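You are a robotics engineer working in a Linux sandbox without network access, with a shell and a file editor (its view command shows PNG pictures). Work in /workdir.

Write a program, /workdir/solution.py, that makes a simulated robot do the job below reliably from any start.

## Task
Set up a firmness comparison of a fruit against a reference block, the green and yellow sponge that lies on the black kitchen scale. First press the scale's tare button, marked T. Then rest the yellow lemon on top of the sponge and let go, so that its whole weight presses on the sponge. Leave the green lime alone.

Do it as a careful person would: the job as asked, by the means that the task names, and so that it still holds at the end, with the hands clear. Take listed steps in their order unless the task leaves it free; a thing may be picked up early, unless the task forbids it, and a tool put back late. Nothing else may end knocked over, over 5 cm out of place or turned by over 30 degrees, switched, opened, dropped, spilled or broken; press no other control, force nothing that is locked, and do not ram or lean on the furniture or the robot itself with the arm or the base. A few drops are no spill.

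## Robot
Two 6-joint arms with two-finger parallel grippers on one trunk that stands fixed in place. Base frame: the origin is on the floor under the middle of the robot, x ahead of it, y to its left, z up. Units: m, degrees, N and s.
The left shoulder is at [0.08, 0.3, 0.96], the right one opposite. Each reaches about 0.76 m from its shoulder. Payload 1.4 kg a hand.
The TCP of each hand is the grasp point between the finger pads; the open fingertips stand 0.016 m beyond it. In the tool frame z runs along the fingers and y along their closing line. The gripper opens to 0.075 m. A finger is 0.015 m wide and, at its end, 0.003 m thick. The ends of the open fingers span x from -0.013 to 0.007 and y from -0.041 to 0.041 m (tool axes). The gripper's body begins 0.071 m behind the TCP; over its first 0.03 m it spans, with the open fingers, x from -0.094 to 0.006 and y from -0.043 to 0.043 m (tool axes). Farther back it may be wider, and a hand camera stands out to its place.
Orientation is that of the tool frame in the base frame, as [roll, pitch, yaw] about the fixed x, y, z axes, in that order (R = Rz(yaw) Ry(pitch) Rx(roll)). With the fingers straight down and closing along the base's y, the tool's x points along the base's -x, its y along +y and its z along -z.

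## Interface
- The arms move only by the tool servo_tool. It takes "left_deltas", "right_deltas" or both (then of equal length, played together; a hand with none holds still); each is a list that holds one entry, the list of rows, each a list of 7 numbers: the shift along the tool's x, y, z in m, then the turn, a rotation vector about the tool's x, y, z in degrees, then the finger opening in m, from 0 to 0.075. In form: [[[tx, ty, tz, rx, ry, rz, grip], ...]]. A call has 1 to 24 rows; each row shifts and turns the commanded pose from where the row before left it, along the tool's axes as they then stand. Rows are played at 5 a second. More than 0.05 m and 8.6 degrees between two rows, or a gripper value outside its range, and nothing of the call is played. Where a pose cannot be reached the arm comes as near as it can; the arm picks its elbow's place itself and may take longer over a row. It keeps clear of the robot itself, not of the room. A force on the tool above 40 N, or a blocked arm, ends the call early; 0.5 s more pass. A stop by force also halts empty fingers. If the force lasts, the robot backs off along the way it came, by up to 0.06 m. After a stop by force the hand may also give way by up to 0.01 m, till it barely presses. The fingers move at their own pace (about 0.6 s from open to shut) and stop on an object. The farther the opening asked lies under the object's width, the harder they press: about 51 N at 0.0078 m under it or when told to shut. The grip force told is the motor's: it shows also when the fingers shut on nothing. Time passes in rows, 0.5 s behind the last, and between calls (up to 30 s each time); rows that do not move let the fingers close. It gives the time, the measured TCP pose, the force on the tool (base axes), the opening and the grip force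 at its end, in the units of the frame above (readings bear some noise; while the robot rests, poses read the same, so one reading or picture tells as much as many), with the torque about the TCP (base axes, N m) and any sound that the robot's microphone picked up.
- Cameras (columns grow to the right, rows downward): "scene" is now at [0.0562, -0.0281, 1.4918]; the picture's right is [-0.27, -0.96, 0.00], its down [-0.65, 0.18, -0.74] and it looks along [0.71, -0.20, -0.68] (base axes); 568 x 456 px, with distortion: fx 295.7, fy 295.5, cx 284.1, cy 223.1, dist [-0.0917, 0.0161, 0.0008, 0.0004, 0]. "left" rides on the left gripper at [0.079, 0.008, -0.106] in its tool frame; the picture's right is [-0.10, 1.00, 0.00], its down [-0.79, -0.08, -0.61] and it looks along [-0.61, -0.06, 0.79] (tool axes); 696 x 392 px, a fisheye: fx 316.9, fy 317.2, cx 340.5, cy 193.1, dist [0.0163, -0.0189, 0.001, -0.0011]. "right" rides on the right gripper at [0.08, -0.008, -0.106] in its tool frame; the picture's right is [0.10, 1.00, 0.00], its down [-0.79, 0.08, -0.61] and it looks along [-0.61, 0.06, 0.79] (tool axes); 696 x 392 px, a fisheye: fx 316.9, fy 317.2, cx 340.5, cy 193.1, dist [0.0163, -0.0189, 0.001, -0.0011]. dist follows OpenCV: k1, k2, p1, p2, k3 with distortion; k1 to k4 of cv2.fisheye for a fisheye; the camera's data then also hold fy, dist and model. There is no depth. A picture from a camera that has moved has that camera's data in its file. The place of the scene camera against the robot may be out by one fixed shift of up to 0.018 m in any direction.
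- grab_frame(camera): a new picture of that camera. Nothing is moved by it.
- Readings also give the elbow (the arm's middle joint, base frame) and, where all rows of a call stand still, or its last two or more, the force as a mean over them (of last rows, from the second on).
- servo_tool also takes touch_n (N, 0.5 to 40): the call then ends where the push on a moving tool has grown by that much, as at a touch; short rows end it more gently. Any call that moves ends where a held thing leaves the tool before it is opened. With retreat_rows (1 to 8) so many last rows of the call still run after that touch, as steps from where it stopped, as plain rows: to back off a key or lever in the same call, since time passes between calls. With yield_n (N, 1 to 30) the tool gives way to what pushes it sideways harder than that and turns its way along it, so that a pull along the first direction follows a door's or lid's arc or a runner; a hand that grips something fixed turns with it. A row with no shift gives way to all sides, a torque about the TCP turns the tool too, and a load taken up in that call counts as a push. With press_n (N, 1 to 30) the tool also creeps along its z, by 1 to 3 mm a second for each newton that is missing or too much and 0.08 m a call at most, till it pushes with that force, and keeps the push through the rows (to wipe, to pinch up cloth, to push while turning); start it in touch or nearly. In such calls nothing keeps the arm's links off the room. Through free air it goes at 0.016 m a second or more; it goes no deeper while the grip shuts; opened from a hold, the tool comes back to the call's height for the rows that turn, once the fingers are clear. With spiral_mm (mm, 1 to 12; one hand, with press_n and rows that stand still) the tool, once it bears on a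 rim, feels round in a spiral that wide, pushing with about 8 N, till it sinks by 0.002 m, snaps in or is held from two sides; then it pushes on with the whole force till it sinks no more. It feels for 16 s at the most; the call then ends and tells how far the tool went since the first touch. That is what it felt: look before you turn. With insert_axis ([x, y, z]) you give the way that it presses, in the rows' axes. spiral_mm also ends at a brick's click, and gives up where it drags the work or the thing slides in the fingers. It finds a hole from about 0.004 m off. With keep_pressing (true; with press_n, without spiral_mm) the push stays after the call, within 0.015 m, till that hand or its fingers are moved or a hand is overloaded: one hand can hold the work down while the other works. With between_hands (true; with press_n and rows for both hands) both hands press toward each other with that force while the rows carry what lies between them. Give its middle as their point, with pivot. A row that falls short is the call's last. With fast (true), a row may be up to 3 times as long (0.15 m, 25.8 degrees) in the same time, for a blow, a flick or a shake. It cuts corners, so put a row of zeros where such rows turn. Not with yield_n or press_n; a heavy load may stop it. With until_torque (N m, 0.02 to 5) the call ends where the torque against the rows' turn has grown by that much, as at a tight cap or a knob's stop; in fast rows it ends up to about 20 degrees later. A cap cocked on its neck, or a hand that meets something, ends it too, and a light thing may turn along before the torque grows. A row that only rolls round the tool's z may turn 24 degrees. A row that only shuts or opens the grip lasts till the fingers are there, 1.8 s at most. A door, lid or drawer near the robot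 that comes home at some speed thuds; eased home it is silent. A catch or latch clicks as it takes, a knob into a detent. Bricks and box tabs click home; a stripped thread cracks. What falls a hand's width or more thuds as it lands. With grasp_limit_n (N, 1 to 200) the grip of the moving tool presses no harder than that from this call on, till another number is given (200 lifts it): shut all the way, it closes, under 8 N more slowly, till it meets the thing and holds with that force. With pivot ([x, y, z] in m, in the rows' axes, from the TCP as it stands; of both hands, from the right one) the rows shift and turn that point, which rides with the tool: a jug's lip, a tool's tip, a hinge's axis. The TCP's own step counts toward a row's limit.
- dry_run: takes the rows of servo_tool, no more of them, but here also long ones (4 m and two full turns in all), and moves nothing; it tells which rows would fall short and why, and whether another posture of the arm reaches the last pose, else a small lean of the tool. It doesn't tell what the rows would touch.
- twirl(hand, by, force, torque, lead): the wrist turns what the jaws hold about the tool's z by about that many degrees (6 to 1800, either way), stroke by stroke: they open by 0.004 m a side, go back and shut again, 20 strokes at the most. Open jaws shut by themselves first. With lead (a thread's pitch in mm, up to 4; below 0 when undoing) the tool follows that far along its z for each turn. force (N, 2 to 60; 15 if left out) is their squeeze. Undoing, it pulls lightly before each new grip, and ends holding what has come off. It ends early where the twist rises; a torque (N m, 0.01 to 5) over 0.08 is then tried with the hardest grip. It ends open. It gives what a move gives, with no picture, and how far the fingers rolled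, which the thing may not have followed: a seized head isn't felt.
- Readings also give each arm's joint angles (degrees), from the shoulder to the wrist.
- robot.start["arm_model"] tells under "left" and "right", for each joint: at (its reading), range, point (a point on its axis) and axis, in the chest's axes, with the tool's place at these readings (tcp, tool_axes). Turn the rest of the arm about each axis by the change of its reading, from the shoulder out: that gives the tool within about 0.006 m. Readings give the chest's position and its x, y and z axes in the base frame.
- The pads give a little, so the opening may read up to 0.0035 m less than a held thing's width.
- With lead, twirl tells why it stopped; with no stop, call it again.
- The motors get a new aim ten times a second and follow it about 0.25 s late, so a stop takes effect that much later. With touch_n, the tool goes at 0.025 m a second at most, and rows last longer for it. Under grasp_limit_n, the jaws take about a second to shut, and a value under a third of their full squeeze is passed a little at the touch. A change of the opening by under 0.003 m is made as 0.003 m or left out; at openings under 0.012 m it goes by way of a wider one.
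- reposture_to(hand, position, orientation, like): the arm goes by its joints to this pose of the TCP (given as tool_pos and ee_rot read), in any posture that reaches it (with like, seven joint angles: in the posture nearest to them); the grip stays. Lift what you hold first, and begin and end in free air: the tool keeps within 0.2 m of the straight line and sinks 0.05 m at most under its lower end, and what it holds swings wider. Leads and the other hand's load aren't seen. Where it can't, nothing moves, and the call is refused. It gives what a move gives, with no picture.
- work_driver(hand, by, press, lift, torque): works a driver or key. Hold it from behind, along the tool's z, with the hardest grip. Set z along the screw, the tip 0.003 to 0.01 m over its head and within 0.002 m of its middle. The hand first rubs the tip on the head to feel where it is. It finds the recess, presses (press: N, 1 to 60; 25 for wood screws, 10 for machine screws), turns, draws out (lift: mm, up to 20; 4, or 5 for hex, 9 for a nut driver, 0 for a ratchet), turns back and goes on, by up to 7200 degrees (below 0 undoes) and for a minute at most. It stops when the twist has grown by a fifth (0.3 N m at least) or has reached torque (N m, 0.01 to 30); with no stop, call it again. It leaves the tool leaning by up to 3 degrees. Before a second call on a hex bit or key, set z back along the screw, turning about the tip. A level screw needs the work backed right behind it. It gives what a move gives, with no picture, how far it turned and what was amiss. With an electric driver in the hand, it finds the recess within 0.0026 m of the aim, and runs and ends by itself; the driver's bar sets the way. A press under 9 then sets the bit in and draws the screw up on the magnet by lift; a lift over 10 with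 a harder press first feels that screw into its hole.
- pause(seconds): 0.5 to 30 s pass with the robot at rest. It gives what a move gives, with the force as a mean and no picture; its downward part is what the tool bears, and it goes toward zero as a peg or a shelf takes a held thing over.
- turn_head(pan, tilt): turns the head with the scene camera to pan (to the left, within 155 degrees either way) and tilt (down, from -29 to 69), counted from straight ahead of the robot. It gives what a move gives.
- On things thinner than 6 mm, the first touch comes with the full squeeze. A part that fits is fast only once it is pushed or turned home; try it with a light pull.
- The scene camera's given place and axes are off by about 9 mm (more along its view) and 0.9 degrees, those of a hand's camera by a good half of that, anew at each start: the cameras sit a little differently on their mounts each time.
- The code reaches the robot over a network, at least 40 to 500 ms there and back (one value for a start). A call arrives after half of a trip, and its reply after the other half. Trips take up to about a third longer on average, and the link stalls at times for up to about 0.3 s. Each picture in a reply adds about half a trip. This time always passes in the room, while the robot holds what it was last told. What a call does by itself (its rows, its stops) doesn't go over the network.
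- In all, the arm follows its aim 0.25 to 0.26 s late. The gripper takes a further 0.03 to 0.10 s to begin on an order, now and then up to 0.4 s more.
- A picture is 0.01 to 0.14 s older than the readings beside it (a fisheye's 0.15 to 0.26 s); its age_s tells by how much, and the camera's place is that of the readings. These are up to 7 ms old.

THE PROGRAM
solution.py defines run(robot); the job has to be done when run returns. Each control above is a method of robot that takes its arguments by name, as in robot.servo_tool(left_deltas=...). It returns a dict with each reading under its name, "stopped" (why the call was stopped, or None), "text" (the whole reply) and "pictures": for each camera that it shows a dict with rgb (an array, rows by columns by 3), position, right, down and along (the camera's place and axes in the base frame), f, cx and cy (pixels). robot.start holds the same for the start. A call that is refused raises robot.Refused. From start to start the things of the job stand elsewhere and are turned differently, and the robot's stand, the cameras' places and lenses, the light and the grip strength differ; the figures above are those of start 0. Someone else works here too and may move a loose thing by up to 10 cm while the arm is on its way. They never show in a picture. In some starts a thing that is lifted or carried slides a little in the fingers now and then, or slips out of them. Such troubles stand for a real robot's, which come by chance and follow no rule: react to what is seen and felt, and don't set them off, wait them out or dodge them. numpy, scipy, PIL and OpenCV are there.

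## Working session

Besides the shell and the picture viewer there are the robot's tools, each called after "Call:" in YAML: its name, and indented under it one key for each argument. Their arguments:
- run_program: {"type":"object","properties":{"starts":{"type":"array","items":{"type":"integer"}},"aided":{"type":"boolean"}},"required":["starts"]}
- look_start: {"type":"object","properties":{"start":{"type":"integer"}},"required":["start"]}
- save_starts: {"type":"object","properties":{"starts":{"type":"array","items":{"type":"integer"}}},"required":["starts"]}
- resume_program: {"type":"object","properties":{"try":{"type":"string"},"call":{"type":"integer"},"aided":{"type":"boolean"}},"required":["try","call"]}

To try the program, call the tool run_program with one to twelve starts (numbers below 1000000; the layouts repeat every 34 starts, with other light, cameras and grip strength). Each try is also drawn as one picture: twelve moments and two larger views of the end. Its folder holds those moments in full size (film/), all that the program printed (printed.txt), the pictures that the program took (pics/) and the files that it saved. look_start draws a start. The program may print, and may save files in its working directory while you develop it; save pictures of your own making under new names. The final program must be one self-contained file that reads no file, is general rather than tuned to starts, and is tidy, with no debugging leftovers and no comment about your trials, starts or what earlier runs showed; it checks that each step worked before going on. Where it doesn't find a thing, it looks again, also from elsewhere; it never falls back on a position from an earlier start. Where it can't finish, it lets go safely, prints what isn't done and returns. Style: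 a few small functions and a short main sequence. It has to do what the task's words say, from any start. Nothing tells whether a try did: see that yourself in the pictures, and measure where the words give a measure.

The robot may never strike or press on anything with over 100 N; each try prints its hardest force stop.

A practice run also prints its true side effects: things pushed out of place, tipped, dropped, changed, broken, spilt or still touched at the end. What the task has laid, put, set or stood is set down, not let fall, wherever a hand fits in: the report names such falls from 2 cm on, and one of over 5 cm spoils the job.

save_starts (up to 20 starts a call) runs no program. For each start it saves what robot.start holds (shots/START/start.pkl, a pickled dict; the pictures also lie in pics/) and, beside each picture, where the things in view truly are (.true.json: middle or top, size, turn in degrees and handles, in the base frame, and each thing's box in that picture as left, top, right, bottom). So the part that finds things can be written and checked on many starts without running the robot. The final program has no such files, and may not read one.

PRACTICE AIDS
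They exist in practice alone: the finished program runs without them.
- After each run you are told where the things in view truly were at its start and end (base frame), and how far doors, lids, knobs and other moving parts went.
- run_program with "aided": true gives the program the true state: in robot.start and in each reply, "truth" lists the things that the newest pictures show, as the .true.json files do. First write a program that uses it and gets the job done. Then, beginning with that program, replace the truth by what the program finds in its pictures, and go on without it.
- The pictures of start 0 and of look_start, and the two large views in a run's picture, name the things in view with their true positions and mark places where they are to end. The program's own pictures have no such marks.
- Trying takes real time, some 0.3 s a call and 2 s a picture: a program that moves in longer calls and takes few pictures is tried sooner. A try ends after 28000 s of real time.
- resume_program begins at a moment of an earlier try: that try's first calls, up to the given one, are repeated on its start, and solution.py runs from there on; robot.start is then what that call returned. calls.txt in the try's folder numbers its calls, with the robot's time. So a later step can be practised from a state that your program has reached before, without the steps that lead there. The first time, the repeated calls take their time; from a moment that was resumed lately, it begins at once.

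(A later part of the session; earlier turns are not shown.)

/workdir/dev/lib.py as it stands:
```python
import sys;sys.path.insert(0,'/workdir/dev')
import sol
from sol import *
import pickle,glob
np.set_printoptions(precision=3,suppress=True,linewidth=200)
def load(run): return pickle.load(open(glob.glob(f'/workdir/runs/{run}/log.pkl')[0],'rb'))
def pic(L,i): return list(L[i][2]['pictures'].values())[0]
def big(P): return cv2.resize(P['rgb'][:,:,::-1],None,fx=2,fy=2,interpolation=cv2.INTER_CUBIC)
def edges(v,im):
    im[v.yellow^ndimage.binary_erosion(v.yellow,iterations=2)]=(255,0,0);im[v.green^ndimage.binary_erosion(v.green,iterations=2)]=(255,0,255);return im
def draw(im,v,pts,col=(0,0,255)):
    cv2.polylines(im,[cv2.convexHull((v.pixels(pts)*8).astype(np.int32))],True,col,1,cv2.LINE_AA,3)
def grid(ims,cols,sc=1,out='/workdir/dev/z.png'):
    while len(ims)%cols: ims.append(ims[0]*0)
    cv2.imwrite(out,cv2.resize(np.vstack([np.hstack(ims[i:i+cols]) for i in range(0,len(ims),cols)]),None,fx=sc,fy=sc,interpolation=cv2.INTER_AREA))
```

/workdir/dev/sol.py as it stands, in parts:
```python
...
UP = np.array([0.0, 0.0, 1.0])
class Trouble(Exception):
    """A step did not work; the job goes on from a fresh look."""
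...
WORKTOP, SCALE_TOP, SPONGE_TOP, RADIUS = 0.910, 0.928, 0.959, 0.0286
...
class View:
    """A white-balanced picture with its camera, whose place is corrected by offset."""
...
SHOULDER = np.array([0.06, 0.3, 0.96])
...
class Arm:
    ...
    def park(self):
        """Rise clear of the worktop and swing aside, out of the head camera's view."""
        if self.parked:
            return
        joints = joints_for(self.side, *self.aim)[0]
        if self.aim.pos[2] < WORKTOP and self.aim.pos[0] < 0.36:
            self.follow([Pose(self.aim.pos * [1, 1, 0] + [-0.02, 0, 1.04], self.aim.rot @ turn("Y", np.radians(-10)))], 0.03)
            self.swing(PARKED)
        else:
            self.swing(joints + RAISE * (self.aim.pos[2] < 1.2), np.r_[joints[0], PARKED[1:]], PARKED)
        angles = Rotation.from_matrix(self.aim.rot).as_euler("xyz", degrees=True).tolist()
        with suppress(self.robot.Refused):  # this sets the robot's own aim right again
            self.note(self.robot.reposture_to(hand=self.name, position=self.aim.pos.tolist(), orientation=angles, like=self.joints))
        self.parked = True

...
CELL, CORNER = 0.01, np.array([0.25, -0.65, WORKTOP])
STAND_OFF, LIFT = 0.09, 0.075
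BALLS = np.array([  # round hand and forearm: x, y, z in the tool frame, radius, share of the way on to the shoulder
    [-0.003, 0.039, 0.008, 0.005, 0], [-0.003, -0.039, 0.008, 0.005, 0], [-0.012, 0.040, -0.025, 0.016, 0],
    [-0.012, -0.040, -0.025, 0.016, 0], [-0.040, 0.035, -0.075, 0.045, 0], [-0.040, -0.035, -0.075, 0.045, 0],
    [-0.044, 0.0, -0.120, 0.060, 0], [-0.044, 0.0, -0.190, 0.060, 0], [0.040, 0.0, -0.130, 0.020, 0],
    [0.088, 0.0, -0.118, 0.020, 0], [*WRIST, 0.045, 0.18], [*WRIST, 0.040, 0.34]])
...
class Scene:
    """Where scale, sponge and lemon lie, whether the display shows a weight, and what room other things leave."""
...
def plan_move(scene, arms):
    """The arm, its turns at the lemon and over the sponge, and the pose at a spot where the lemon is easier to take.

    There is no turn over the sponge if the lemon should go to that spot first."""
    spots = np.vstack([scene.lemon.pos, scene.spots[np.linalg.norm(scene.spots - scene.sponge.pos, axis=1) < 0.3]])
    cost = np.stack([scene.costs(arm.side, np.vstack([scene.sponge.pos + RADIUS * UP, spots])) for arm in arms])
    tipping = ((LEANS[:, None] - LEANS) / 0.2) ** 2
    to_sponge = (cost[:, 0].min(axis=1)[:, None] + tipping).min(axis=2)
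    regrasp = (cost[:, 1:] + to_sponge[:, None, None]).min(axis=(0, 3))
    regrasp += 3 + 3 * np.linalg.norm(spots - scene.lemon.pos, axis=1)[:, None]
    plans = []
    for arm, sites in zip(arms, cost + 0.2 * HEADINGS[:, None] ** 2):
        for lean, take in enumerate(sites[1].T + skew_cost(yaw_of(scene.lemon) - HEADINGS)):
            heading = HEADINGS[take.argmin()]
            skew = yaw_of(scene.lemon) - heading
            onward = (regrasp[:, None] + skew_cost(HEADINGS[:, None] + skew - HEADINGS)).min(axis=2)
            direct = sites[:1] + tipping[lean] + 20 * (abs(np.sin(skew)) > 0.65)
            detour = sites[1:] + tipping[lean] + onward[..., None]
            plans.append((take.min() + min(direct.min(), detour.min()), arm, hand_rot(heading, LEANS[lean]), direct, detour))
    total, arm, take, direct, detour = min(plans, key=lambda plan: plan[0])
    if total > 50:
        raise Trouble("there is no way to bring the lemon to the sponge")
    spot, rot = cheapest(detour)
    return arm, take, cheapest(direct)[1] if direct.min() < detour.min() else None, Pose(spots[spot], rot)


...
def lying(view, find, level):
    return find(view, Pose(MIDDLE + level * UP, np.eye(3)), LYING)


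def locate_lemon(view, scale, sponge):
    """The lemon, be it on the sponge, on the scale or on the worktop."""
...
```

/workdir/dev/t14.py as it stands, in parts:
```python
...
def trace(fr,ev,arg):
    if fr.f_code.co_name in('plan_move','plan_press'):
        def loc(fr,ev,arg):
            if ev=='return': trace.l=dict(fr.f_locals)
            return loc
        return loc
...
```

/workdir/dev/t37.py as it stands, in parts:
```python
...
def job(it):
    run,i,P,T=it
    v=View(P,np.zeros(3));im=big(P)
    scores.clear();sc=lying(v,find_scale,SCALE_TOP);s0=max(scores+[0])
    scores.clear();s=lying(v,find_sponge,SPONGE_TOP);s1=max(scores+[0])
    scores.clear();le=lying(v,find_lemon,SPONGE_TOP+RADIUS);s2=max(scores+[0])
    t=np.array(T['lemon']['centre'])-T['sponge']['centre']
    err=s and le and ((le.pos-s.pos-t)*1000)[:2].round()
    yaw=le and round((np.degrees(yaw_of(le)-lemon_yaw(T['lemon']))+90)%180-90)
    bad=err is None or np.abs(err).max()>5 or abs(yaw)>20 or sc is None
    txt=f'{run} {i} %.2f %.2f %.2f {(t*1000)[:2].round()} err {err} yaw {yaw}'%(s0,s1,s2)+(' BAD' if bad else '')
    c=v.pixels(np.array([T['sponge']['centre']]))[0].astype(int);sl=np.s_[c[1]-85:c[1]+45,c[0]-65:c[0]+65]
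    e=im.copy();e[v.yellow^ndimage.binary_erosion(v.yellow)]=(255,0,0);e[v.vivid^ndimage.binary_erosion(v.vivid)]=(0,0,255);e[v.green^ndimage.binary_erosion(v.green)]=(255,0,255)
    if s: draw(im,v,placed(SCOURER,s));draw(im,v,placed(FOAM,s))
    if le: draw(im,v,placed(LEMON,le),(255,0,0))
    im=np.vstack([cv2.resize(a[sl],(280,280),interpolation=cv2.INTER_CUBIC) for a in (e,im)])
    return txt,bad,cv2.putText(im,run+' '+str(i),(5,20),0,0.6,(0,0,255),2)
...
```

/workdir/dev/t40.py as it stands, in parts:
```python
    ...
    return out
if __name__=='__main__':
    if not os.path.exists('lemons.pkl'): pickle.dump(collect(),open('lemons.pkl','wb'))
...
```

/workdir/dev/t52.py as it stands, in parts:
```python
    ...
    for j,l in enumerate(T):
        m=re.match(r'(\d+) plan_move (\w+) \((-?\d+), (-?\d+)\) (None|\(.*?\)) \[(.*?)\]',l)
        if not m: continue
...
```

```bash
cd /workdir/dev; grep -E "plan_|text|STOPPED" ../runs/027_start20/trace.txt | cut -c1-150; echo; grep -E "plan_|text|STOPPED" ../runs/027_start18/trace.txt | cut -c1-150; cat > t54.py <<'E'
from lib import *
L=load(sys.argv[1])
ims=[cv2.putText(cv2.resize(pic(L,i)['rgb'][:,:,::-1].copy(),None,fx=1,fy=1),str(i),(5,25),0,0.8,(0,0,255),2) for i,(n,k,r) in enumerate(L) if k.get('camera')=='scene']
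grid(ims[:9],3,0.9,sys.argv[2])
E
python t54.py 027_start20 z.png; python t54.py 027_start18 z2.png
```

```text
6 plan_press right (10, 26) 
28    [text] 50.2 ['heard: click']
39 plan_move right (-25, 50) (15, 50) [ 460.  -170.   938.6] [180.  50. 180.] 
65 plan_move right (-80, 54) (0, 54) [ 550.  -290.   938.6] [180.  50. 165.] 
86 plan_move right (-80, 54) (0, 54) [ 580.  -290.   938.6] [180.  50. 180.] 
111 plan_move right (-80, 54) (0, 54) [ 580.  -290.   938.6] [180.  50. 180.] 
146 plan_move right (30, 54) (0, 54) [585.9 -12.5 988.7] [180.  54. 180.] 
180 plan_move left (0, 58) (0, 58) [582.9 -12.6 988.8] [180.  58. 180.] 

8 plan_press left (0, 26) 
26    [text] 48.0 ['heard: click']
37 plan_move left (-40, 50) (0, 50) [572.7 -51.1 939. ] [180.  50. 165.] 
46 plan_move left (-40, 50) (0, 50) [484.8 -74.4 939. ] [180.  50. 180.] 
73 plan_move left (-55, 50) (0, 50) [490.  -90.  938.6] [180.  50. 180.] 
106 plan_move left (-30, 50) (0, 50) [643.4 155.  988.1] [180.  50. 180.] 
```

View /workdir/dev/z.png

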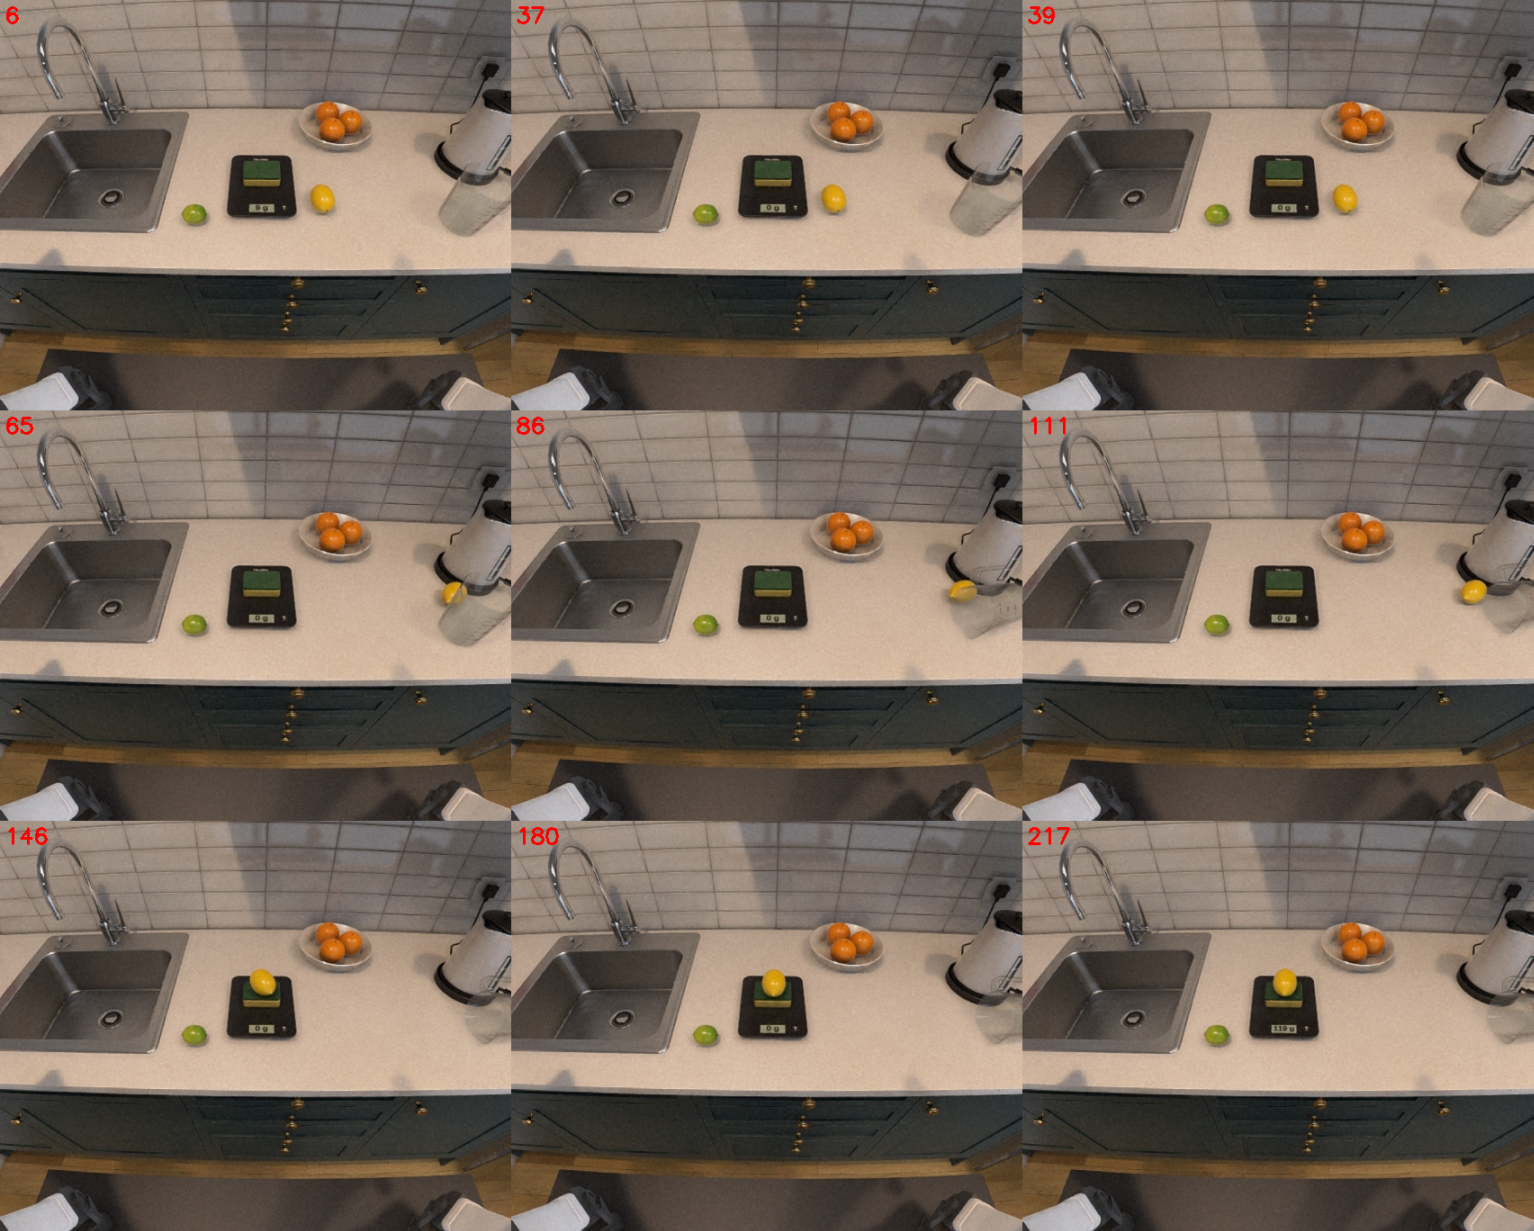

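View /workdir/dev/z2.png

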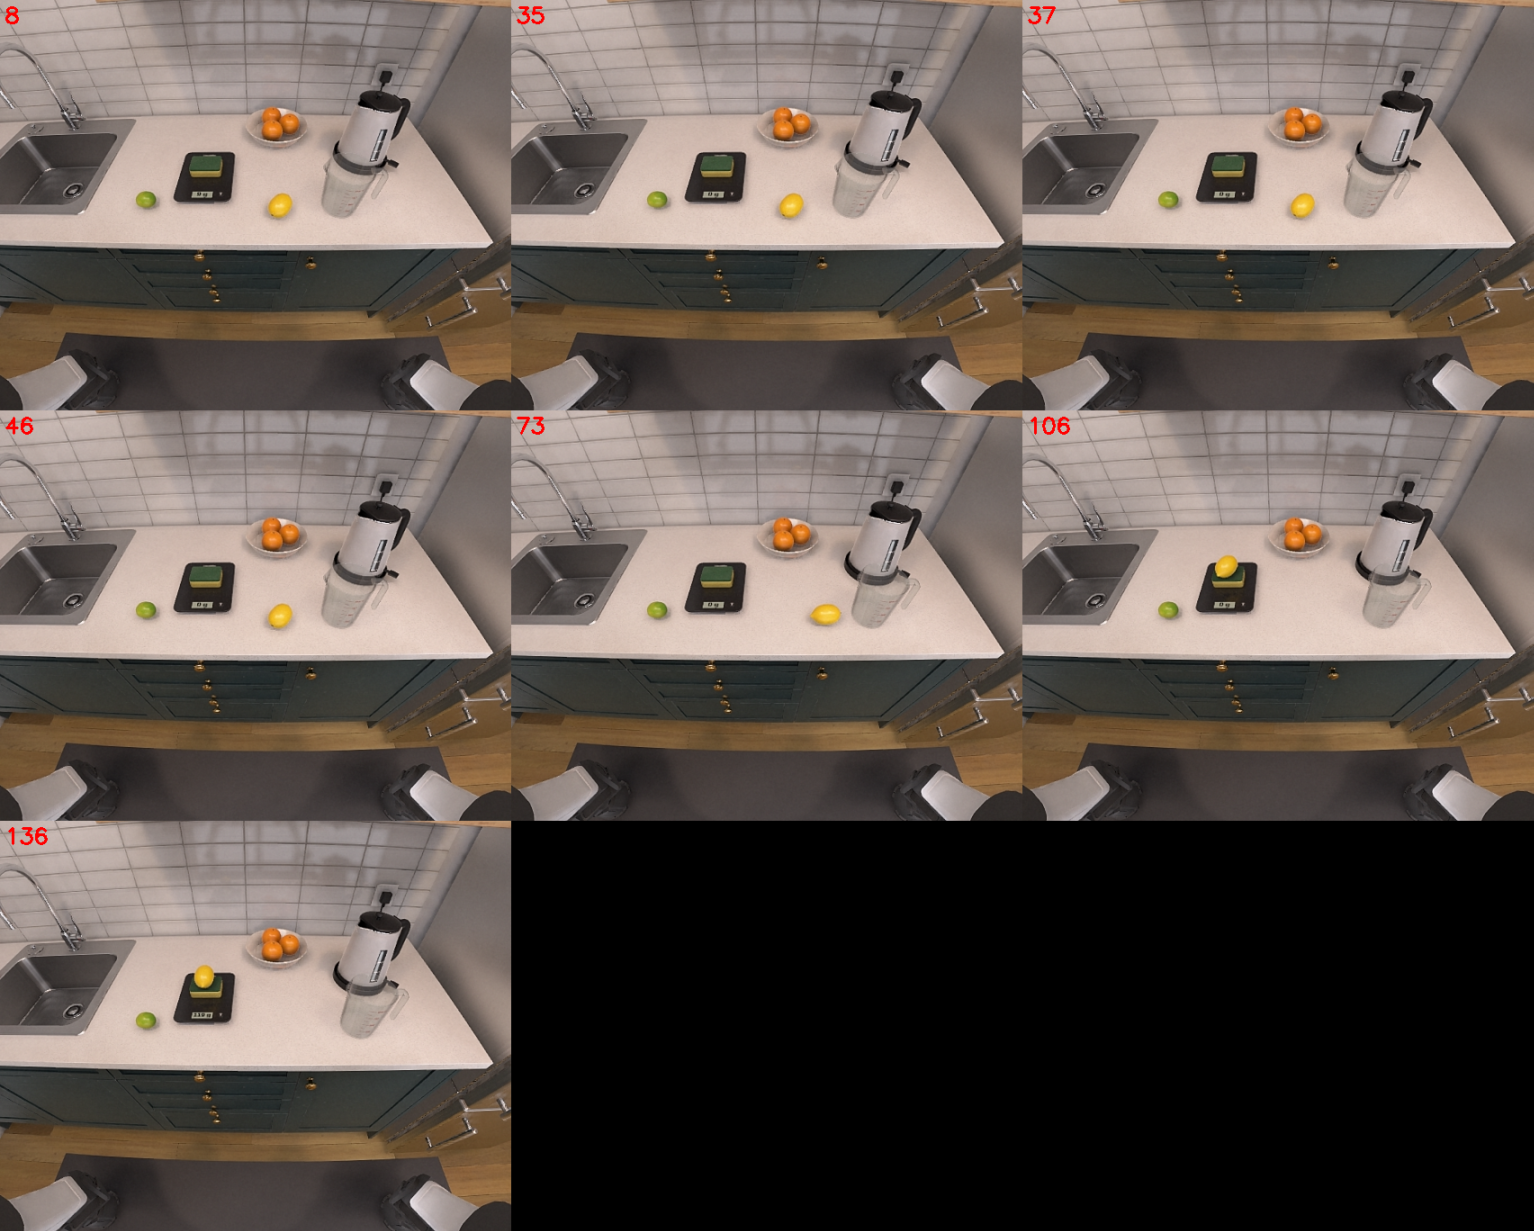

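```bash
cd /workdir/dev; cat > t55.py <<'E'
from lib import *
import importlib
def scene_of(run,i=None):
    L=load(run)
    I=[j for j,(n,k,r) in enumerate(L) if k.get('camera')=='scene']
    P=pic(L,I[0] if i is None else i);v=View(P,np.zeros(3))
    sc=lying(v,find_scale,SCALE_TOP);sp=lying(v,find_sponge,SPONGE_TOP);le=sc and sp and locate_lemon(v,sc,sp)
    return P,v,Scene(v,sc,sp,le,False)
def panel(run,i=None):
    P,v,S=scene_of(run,i)
    solid=S.room==0
    h=solid.sum(2)
    m=cv2.applyColorMap((h*9).clip(0,255).astype(np.uint8)[::-1,::-1],cv2.COLORMAP_JET);m=cv2.resize(m,None,fx=4,fy=4,interpolation=cv2.INTER_NEAREST)
    px=lambda p:(int((m.shape[1]/4-1-(p[1]-CORNER[1])/CELL)*4+2),int((m.shape[0]/4-1-(p[0]-CORNER[0])/CELL)*4+2))
    cv2.circle(m,px(S.lemon.pos),11,(0,255,255),2)
    for s in S.spots: cv2.circle(m,px(s),1,(255,255,255),-1)
    im=cv2.resize(P['rgb'][40:330,:,::-1],(int(568*264/290),264))
    return cv2.putText(np.hstack([im,m]),f'{run} {i}',(5,25),0,0.6,(0,0,255),2)
if __name__=='__main__':
    grid([panel(a.split(':')[0],int(a.split(':')[1]) if ':' in a else None) for a in sys.argv[1:]],1)
E
python t55.py 027_start20:39 027_start20:65 023_start60 027_start13 024_start9105
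```

```text
(no output)
```

View /workdir/dev/z.png

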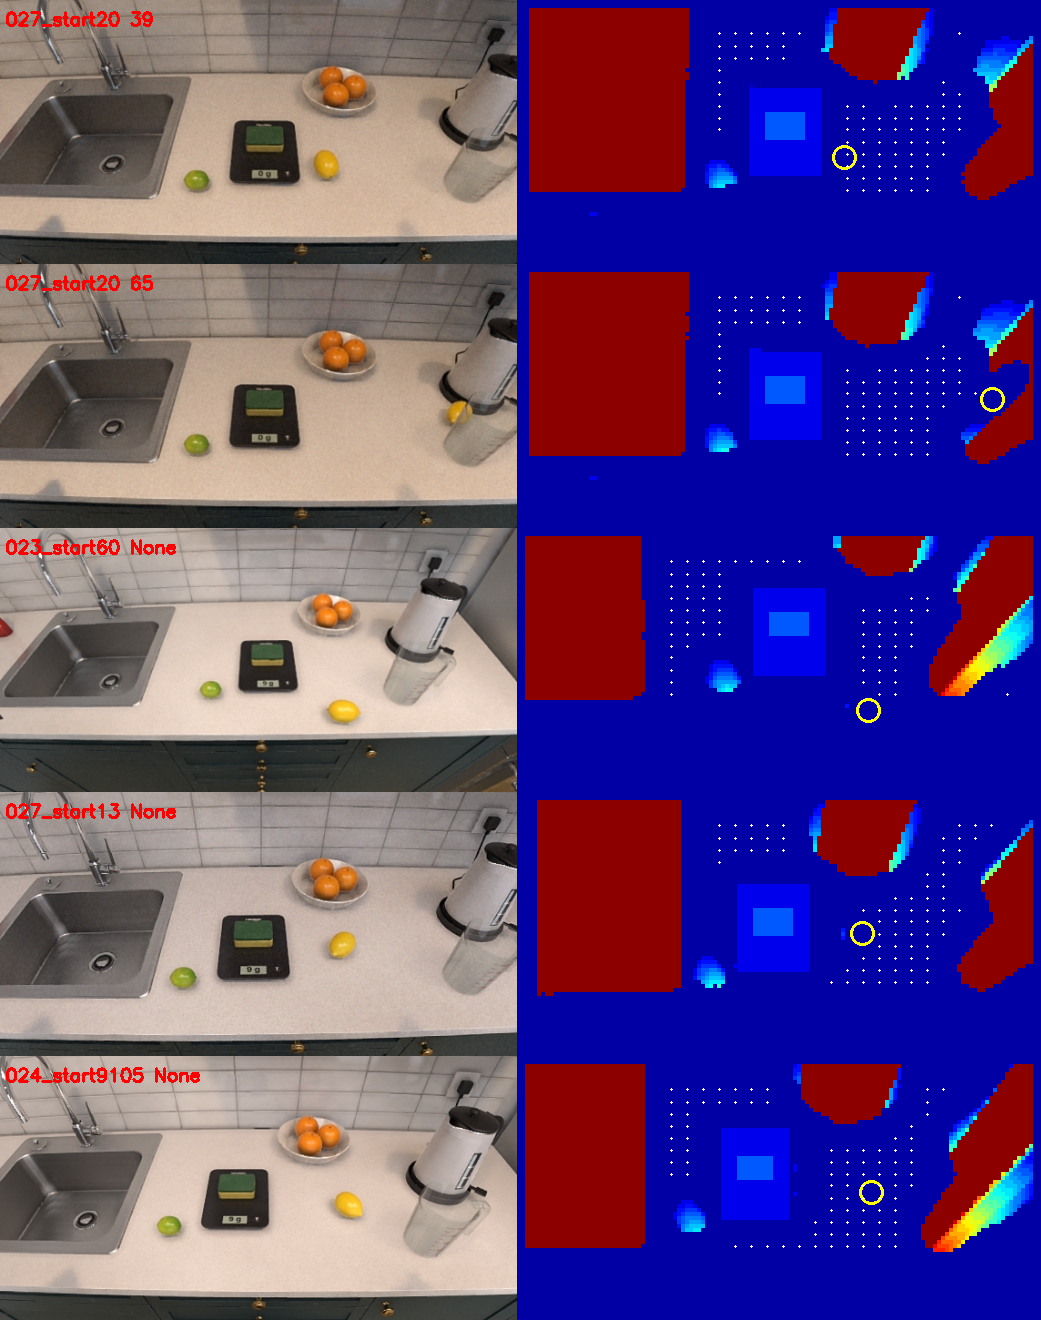

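```bash
cd /workdir/dev; cat > t56.py <<'E'
from lib import *
import os,inspect,re
from multiprocessing import Pool
src=inspect.getsource(plan_move).replace("    if total > 50:","    return total,arm,take\n    if total > 50:")
exec(src.replace('plan_move','plan_total'))
class A:
    def __init__(s,n,side): s.name,s.side=n,side
def one(a):
    run,i=a
    L=load(run);v=View(pic(L,i),np.zeros(3))
    sc=lying(v,find_scale,SCALE_TOP);sp=lying(v,find_sponge,SPONGE_TOP);le=sc and sp and locate_lemon(v,sc,sp)
    if not le: return (99,run,i)
    S=Scene(v,sc,sp,le,False);arms=[A('left',1),A('right',-1)]
    total,arm,take=plan_total(S,arms)
    pos=le.pos+np.array([0*UP,-STAND_OFF*take[:,2],LIFT*UP])
    balls=pos[:,None]+BALLS[:,:3]@take.T;balls+=BALLS[:,4:]*(SHOULDER*[1,arm.side,1]-balls)
    room=ndimage.map_coordinates(S.room,np.moveaxis(balls-CORNER,-1,0)/CELL,order=1,mode='nearest')-BALLS[:,3]
    return (round(total,1),run,i,'least room',round(room.min()*1000),int(room.min(0).argmin()))
jobs=[]
for f in sorted(glob.glob('/workdir/runs/02[2-7]*/trace.txt')):
    I=[int(x) for x in re.findall(r'(\d+) plan_move',open(f).read())]
    run=f.split('/')[-2]
    jobs+=[(run,i) for i in (I[:4] if run.startswith('027') else I[:1])]
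with Pool(2) as p: R=p.map(one,jobs)
for r in sorted(R,reverse=True)[:16]: print(r)
print()
for r in sorted([r for r in R if len(r)>3],key=lambda r:r[4])[:12]: print(r)
E
python t56.py
```

```text
(np.float64(46.5), '027_start20', 65, 'least room', -14, 5)
(np.float64(45.4), '027_start20', 86, 'least room', -13, 5)
(np.float64(15.7), '026_start141', 42, 'least room', 6, 9)
(np.float64(15.3), '026_start39', 39, 'least room', 2, 9)
(np.float64(15.3), '025_start39', 37, 'least room', 2, 9)
(np.float64(15.0), '023_start39', 36, 'least room', 2, 9)
(np.float64(14.0), '027_start20', 111, 'least room', 5, 1)
(np.float64(12.1), '023_start37', 36, 'least room', 17, 5)
(np.float64(10.7), '026_start73', 38, 'least room', 10, 9)
(np.float64(10.6), '026_start74', 39, 'least room', 15, 1)
(np.float64(10.5), '026_start71', 39, 'least room', 19, 1)
(np.float64(10.1), '026_start108', 38, 'least room', 20, 0)
(np.float64(10.0), '025_start6', 38, 'least room', 20, 0)
(np.float64(9.8), '026_start6', 40, 'least room', 20, 0)
(np.float64(7.0), '026_start107', 38, 'least room', 14, 9)
(np.float64(6.9), '027_start2', 50, 'least room', 9, 3)

(np.float64(46.5), '027_start20', 65, 'least room', -14, 5)
(np.float64(45.4), '027_start20', 86, 'least room', -13, 5)
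(np.float64(15.0), '023_start39', 36, 'least room', 2, 9)
(np.float64(15.3), '025_start39', 37, 'least room', 2, 9)
(np.float64(15.3), '026_start39', 39, 'least room', 2, 9)
(np.float64(14.0), '027_start20', 111, 'least room', 5, 1)
(np.float64(15.7), '026_start141', 42, 'least room', 6, 9)
(np.float64(4.2), '027_start2', 59, 'least room', 6, 1)
(np.float64(1.9), '027_start8', 83, 'least room', 6, 0)
(np.float64(4.8), '022_start29', 34, 'least room', 7, 9)
(np.float64(0.6), '022_start30', 35, 'least room', 9, 1)
(np.float64(6.9), '027_start2', 50, 'least room', 9, 3)
```

```bash
cd /workdir/dev; python - <<'E'
s=open('sol.py').read()
s=s.replace("    if total > 50:\n        raise Trouble(\"there is no way to bring the lemon to the sponge\")","    if total > 35:\n        raise Trouble(\"there is no safe way to bring the lemon to the sponge\")")
s=s.replace("        with suppress(self.robot.Refused):  # this sets the robot's own aim right again\n","        with suppress(self.robot.Refused):  # a move to a stated pose keeps the robot's aim and this one from drifting apart\n")
open('sol.py','w').write(s)
E
awk 'length>120{print FILENAME":"FNR": "length}' sol.py | wc -l; awk 'length>128{print FNR": "length}' sol.py; python -m pyflakes sol.py 2>&1 | head; sed -n '458,545p' sol.py
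cd ..; cat dev/sol.py dev/log_wrap.py > solution.py; python -c "
print([(n,n%34) for n in [10200+l+34*k for k,l in enumerate([1,7,9,11,12,14,15,16,17,19,21,22])]])"
```

```text
9
380: 132
python3.13: No module named pyflakes


def cheapest(cost):
    """The index and the hand's turn for the least of costs that are laid out by index, heading and lean."""
    index, heading, lean = np.unravel_index(cost.argmin(), cost.shape)
    return index, hand_rot(HEADINGS[heading], LEANS[lean])


def plan_press(scene, arms):
    """The arm and the hand's turn for pressing the tare button."""
    button = placed(BUTTON, scene.scale) + 0.025 * UP
    facing = HEADINGS[:, None] - yaw_of(scene.scale)
    cost = np.stack([scene.costs(arm.side, button[None])[0] for arm in arms])
    cost += (np.sin(facing / 2) / 0.4) ** 2 + ((LEANS - 0.45) / 0.3) ** 2
    if cost.min() > 30:
        raise Trouble("the tare button is out of reach")
    arm, rot = cheapest(cost)
    return arms[arm], rot


def skew_cost(angle):
    """The cost of taking the lemon with its long axis turned by angle from the hand's heading."""
    return (np.sin(angle) / 0.5) ** 2 + (np.sin(angle) / 0.65) ** 8 + 100 * (np.abs(np.sin(angle)) > 0.84)


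def plan_move(scene, arms):
    """The arm, its turns at the lemon and over the sponge, and the pose at a spot where the lemon is easier to take.

    There is no turn over the sponge if the lemon should go to that spot first."""
    spots = np.vstack([scene.lemon.pos, scene.spots[np.linalg.norm(scene.spots - scene.sponge.pos, axis=1) < 0.3]])
    cost = np.stack([scene.costs(arm.side, np.vstack([scene.sponge.pos + RADIUS * UP, spots])) for arm in arms])
    tipping = ((LEANS[:, None] - LEANS) / 0.2) ** 2
    to_sponge = (cost[:, 0].min(axis=1)[:, None] + tipping).min(axis=2)
    regrasp = (cost[:, 1:] + to_sponge[:, None, None]).min(axis=(0, 3))
    regrasp += 3 + 3 * np.linalg.norm(spots - scene.lemon.pos, axis=1)[:, None]
    plans = []
    for arm, sites in zip(arms, cost + 0.2 * HEADINGS[:, None] ** 2):
        for lean, take in enumerate(sites[1].T + skew_cost(yaw_of(scene.lemon) - HEADINGS)):
            heading = HEADINGS[take.argmin()]
            skew = yaw_of(scene.lemon) - heading
            onward = (regrasp[:, None] + skew_cost(HEADINGS[:, None] + skew - HEADINGS)).min(axis=2)
            direct = sites[:1] + tipping[lean] + 20 * (abs(np.sin(skew)) > 0.65)
            detour = sites[1:] + tipping[lean] + onward[..., None]
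            plans.append((take.min() + min(direct.min(), detour.min()), arm, hand_rot(heading, LEANS[lean]), direct, detour))
    total, arm, take, direct, detour = min(plans, key=lambda plan: plan[0])
    if total > 35:
        raise Trouble("there is no safe way to bring the lemon to the sponge")
    spot, rot = cheapest(detour)
    return arm, take, cheapest(direct)[1] if direct.min() < detour.min() else None, Pose(spots[spot], rot)


# The steps

SQUEEZE, CLEARANCE, WIDEST = 14, 0.045, 0.064
MIDDLE = np.array([0.62, 0.0, 0.0])


def holding(arm):
    return arm.grip == 0 and arm.width > 1.4 * RADIUS


def let_go(arm):
    """Set the lemon down on what lies below, open slowly, rise off its sides and draw back."""
    arm.touch_down()
    openings = arm.width + np.array([0.003, 0.003, 0.006, 0.006, 0.01, 0.014])
    arm.set_grip(*openings[openings < OPEN - 0.004], OPEN, OPEN)
    arm.follow([arm.within_reach(arm.aim.pos + 0.025 * UP, arm.aim.rot)], step=0.004)
    arm.shift(-0.06 * arm.aim.rot[:, 2])


def clear_hands(arms):
    for arm in arms:
        if holding(arm):
            let_go(arm)
        arm.park()
        if arm.grip < OPEN:
            arm.set_grip(OPEN)


def outlooks(robot, arms, offset):
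    """Views of the worktop: from the head, turned to and fro, and then from each hand."""
    for pan, tilt in (0, 50), (20, 44), (-20, 44):
        robot.turn_head(pan=pan, tilt=tilt)
        yield View(robot.grab_frame(camera="scene")["pictures"]["scene"], offset)
    for arm in arms:
        arm.enter(Pose(np.array([0.33, 0.15 * arm.side, 1.07]), hand_rot(-0.3 * arm.side, 0.3)))
        view = arm.look()
        arm.park()
[(10201, 1), (10241, 7), (10277, 9), (10313, 11), (10348, 12), (10384, 14), (10419, 15), (10454, 16), (10489, 17), (10525, 19), (10561, 21), (10596, 22)]
```

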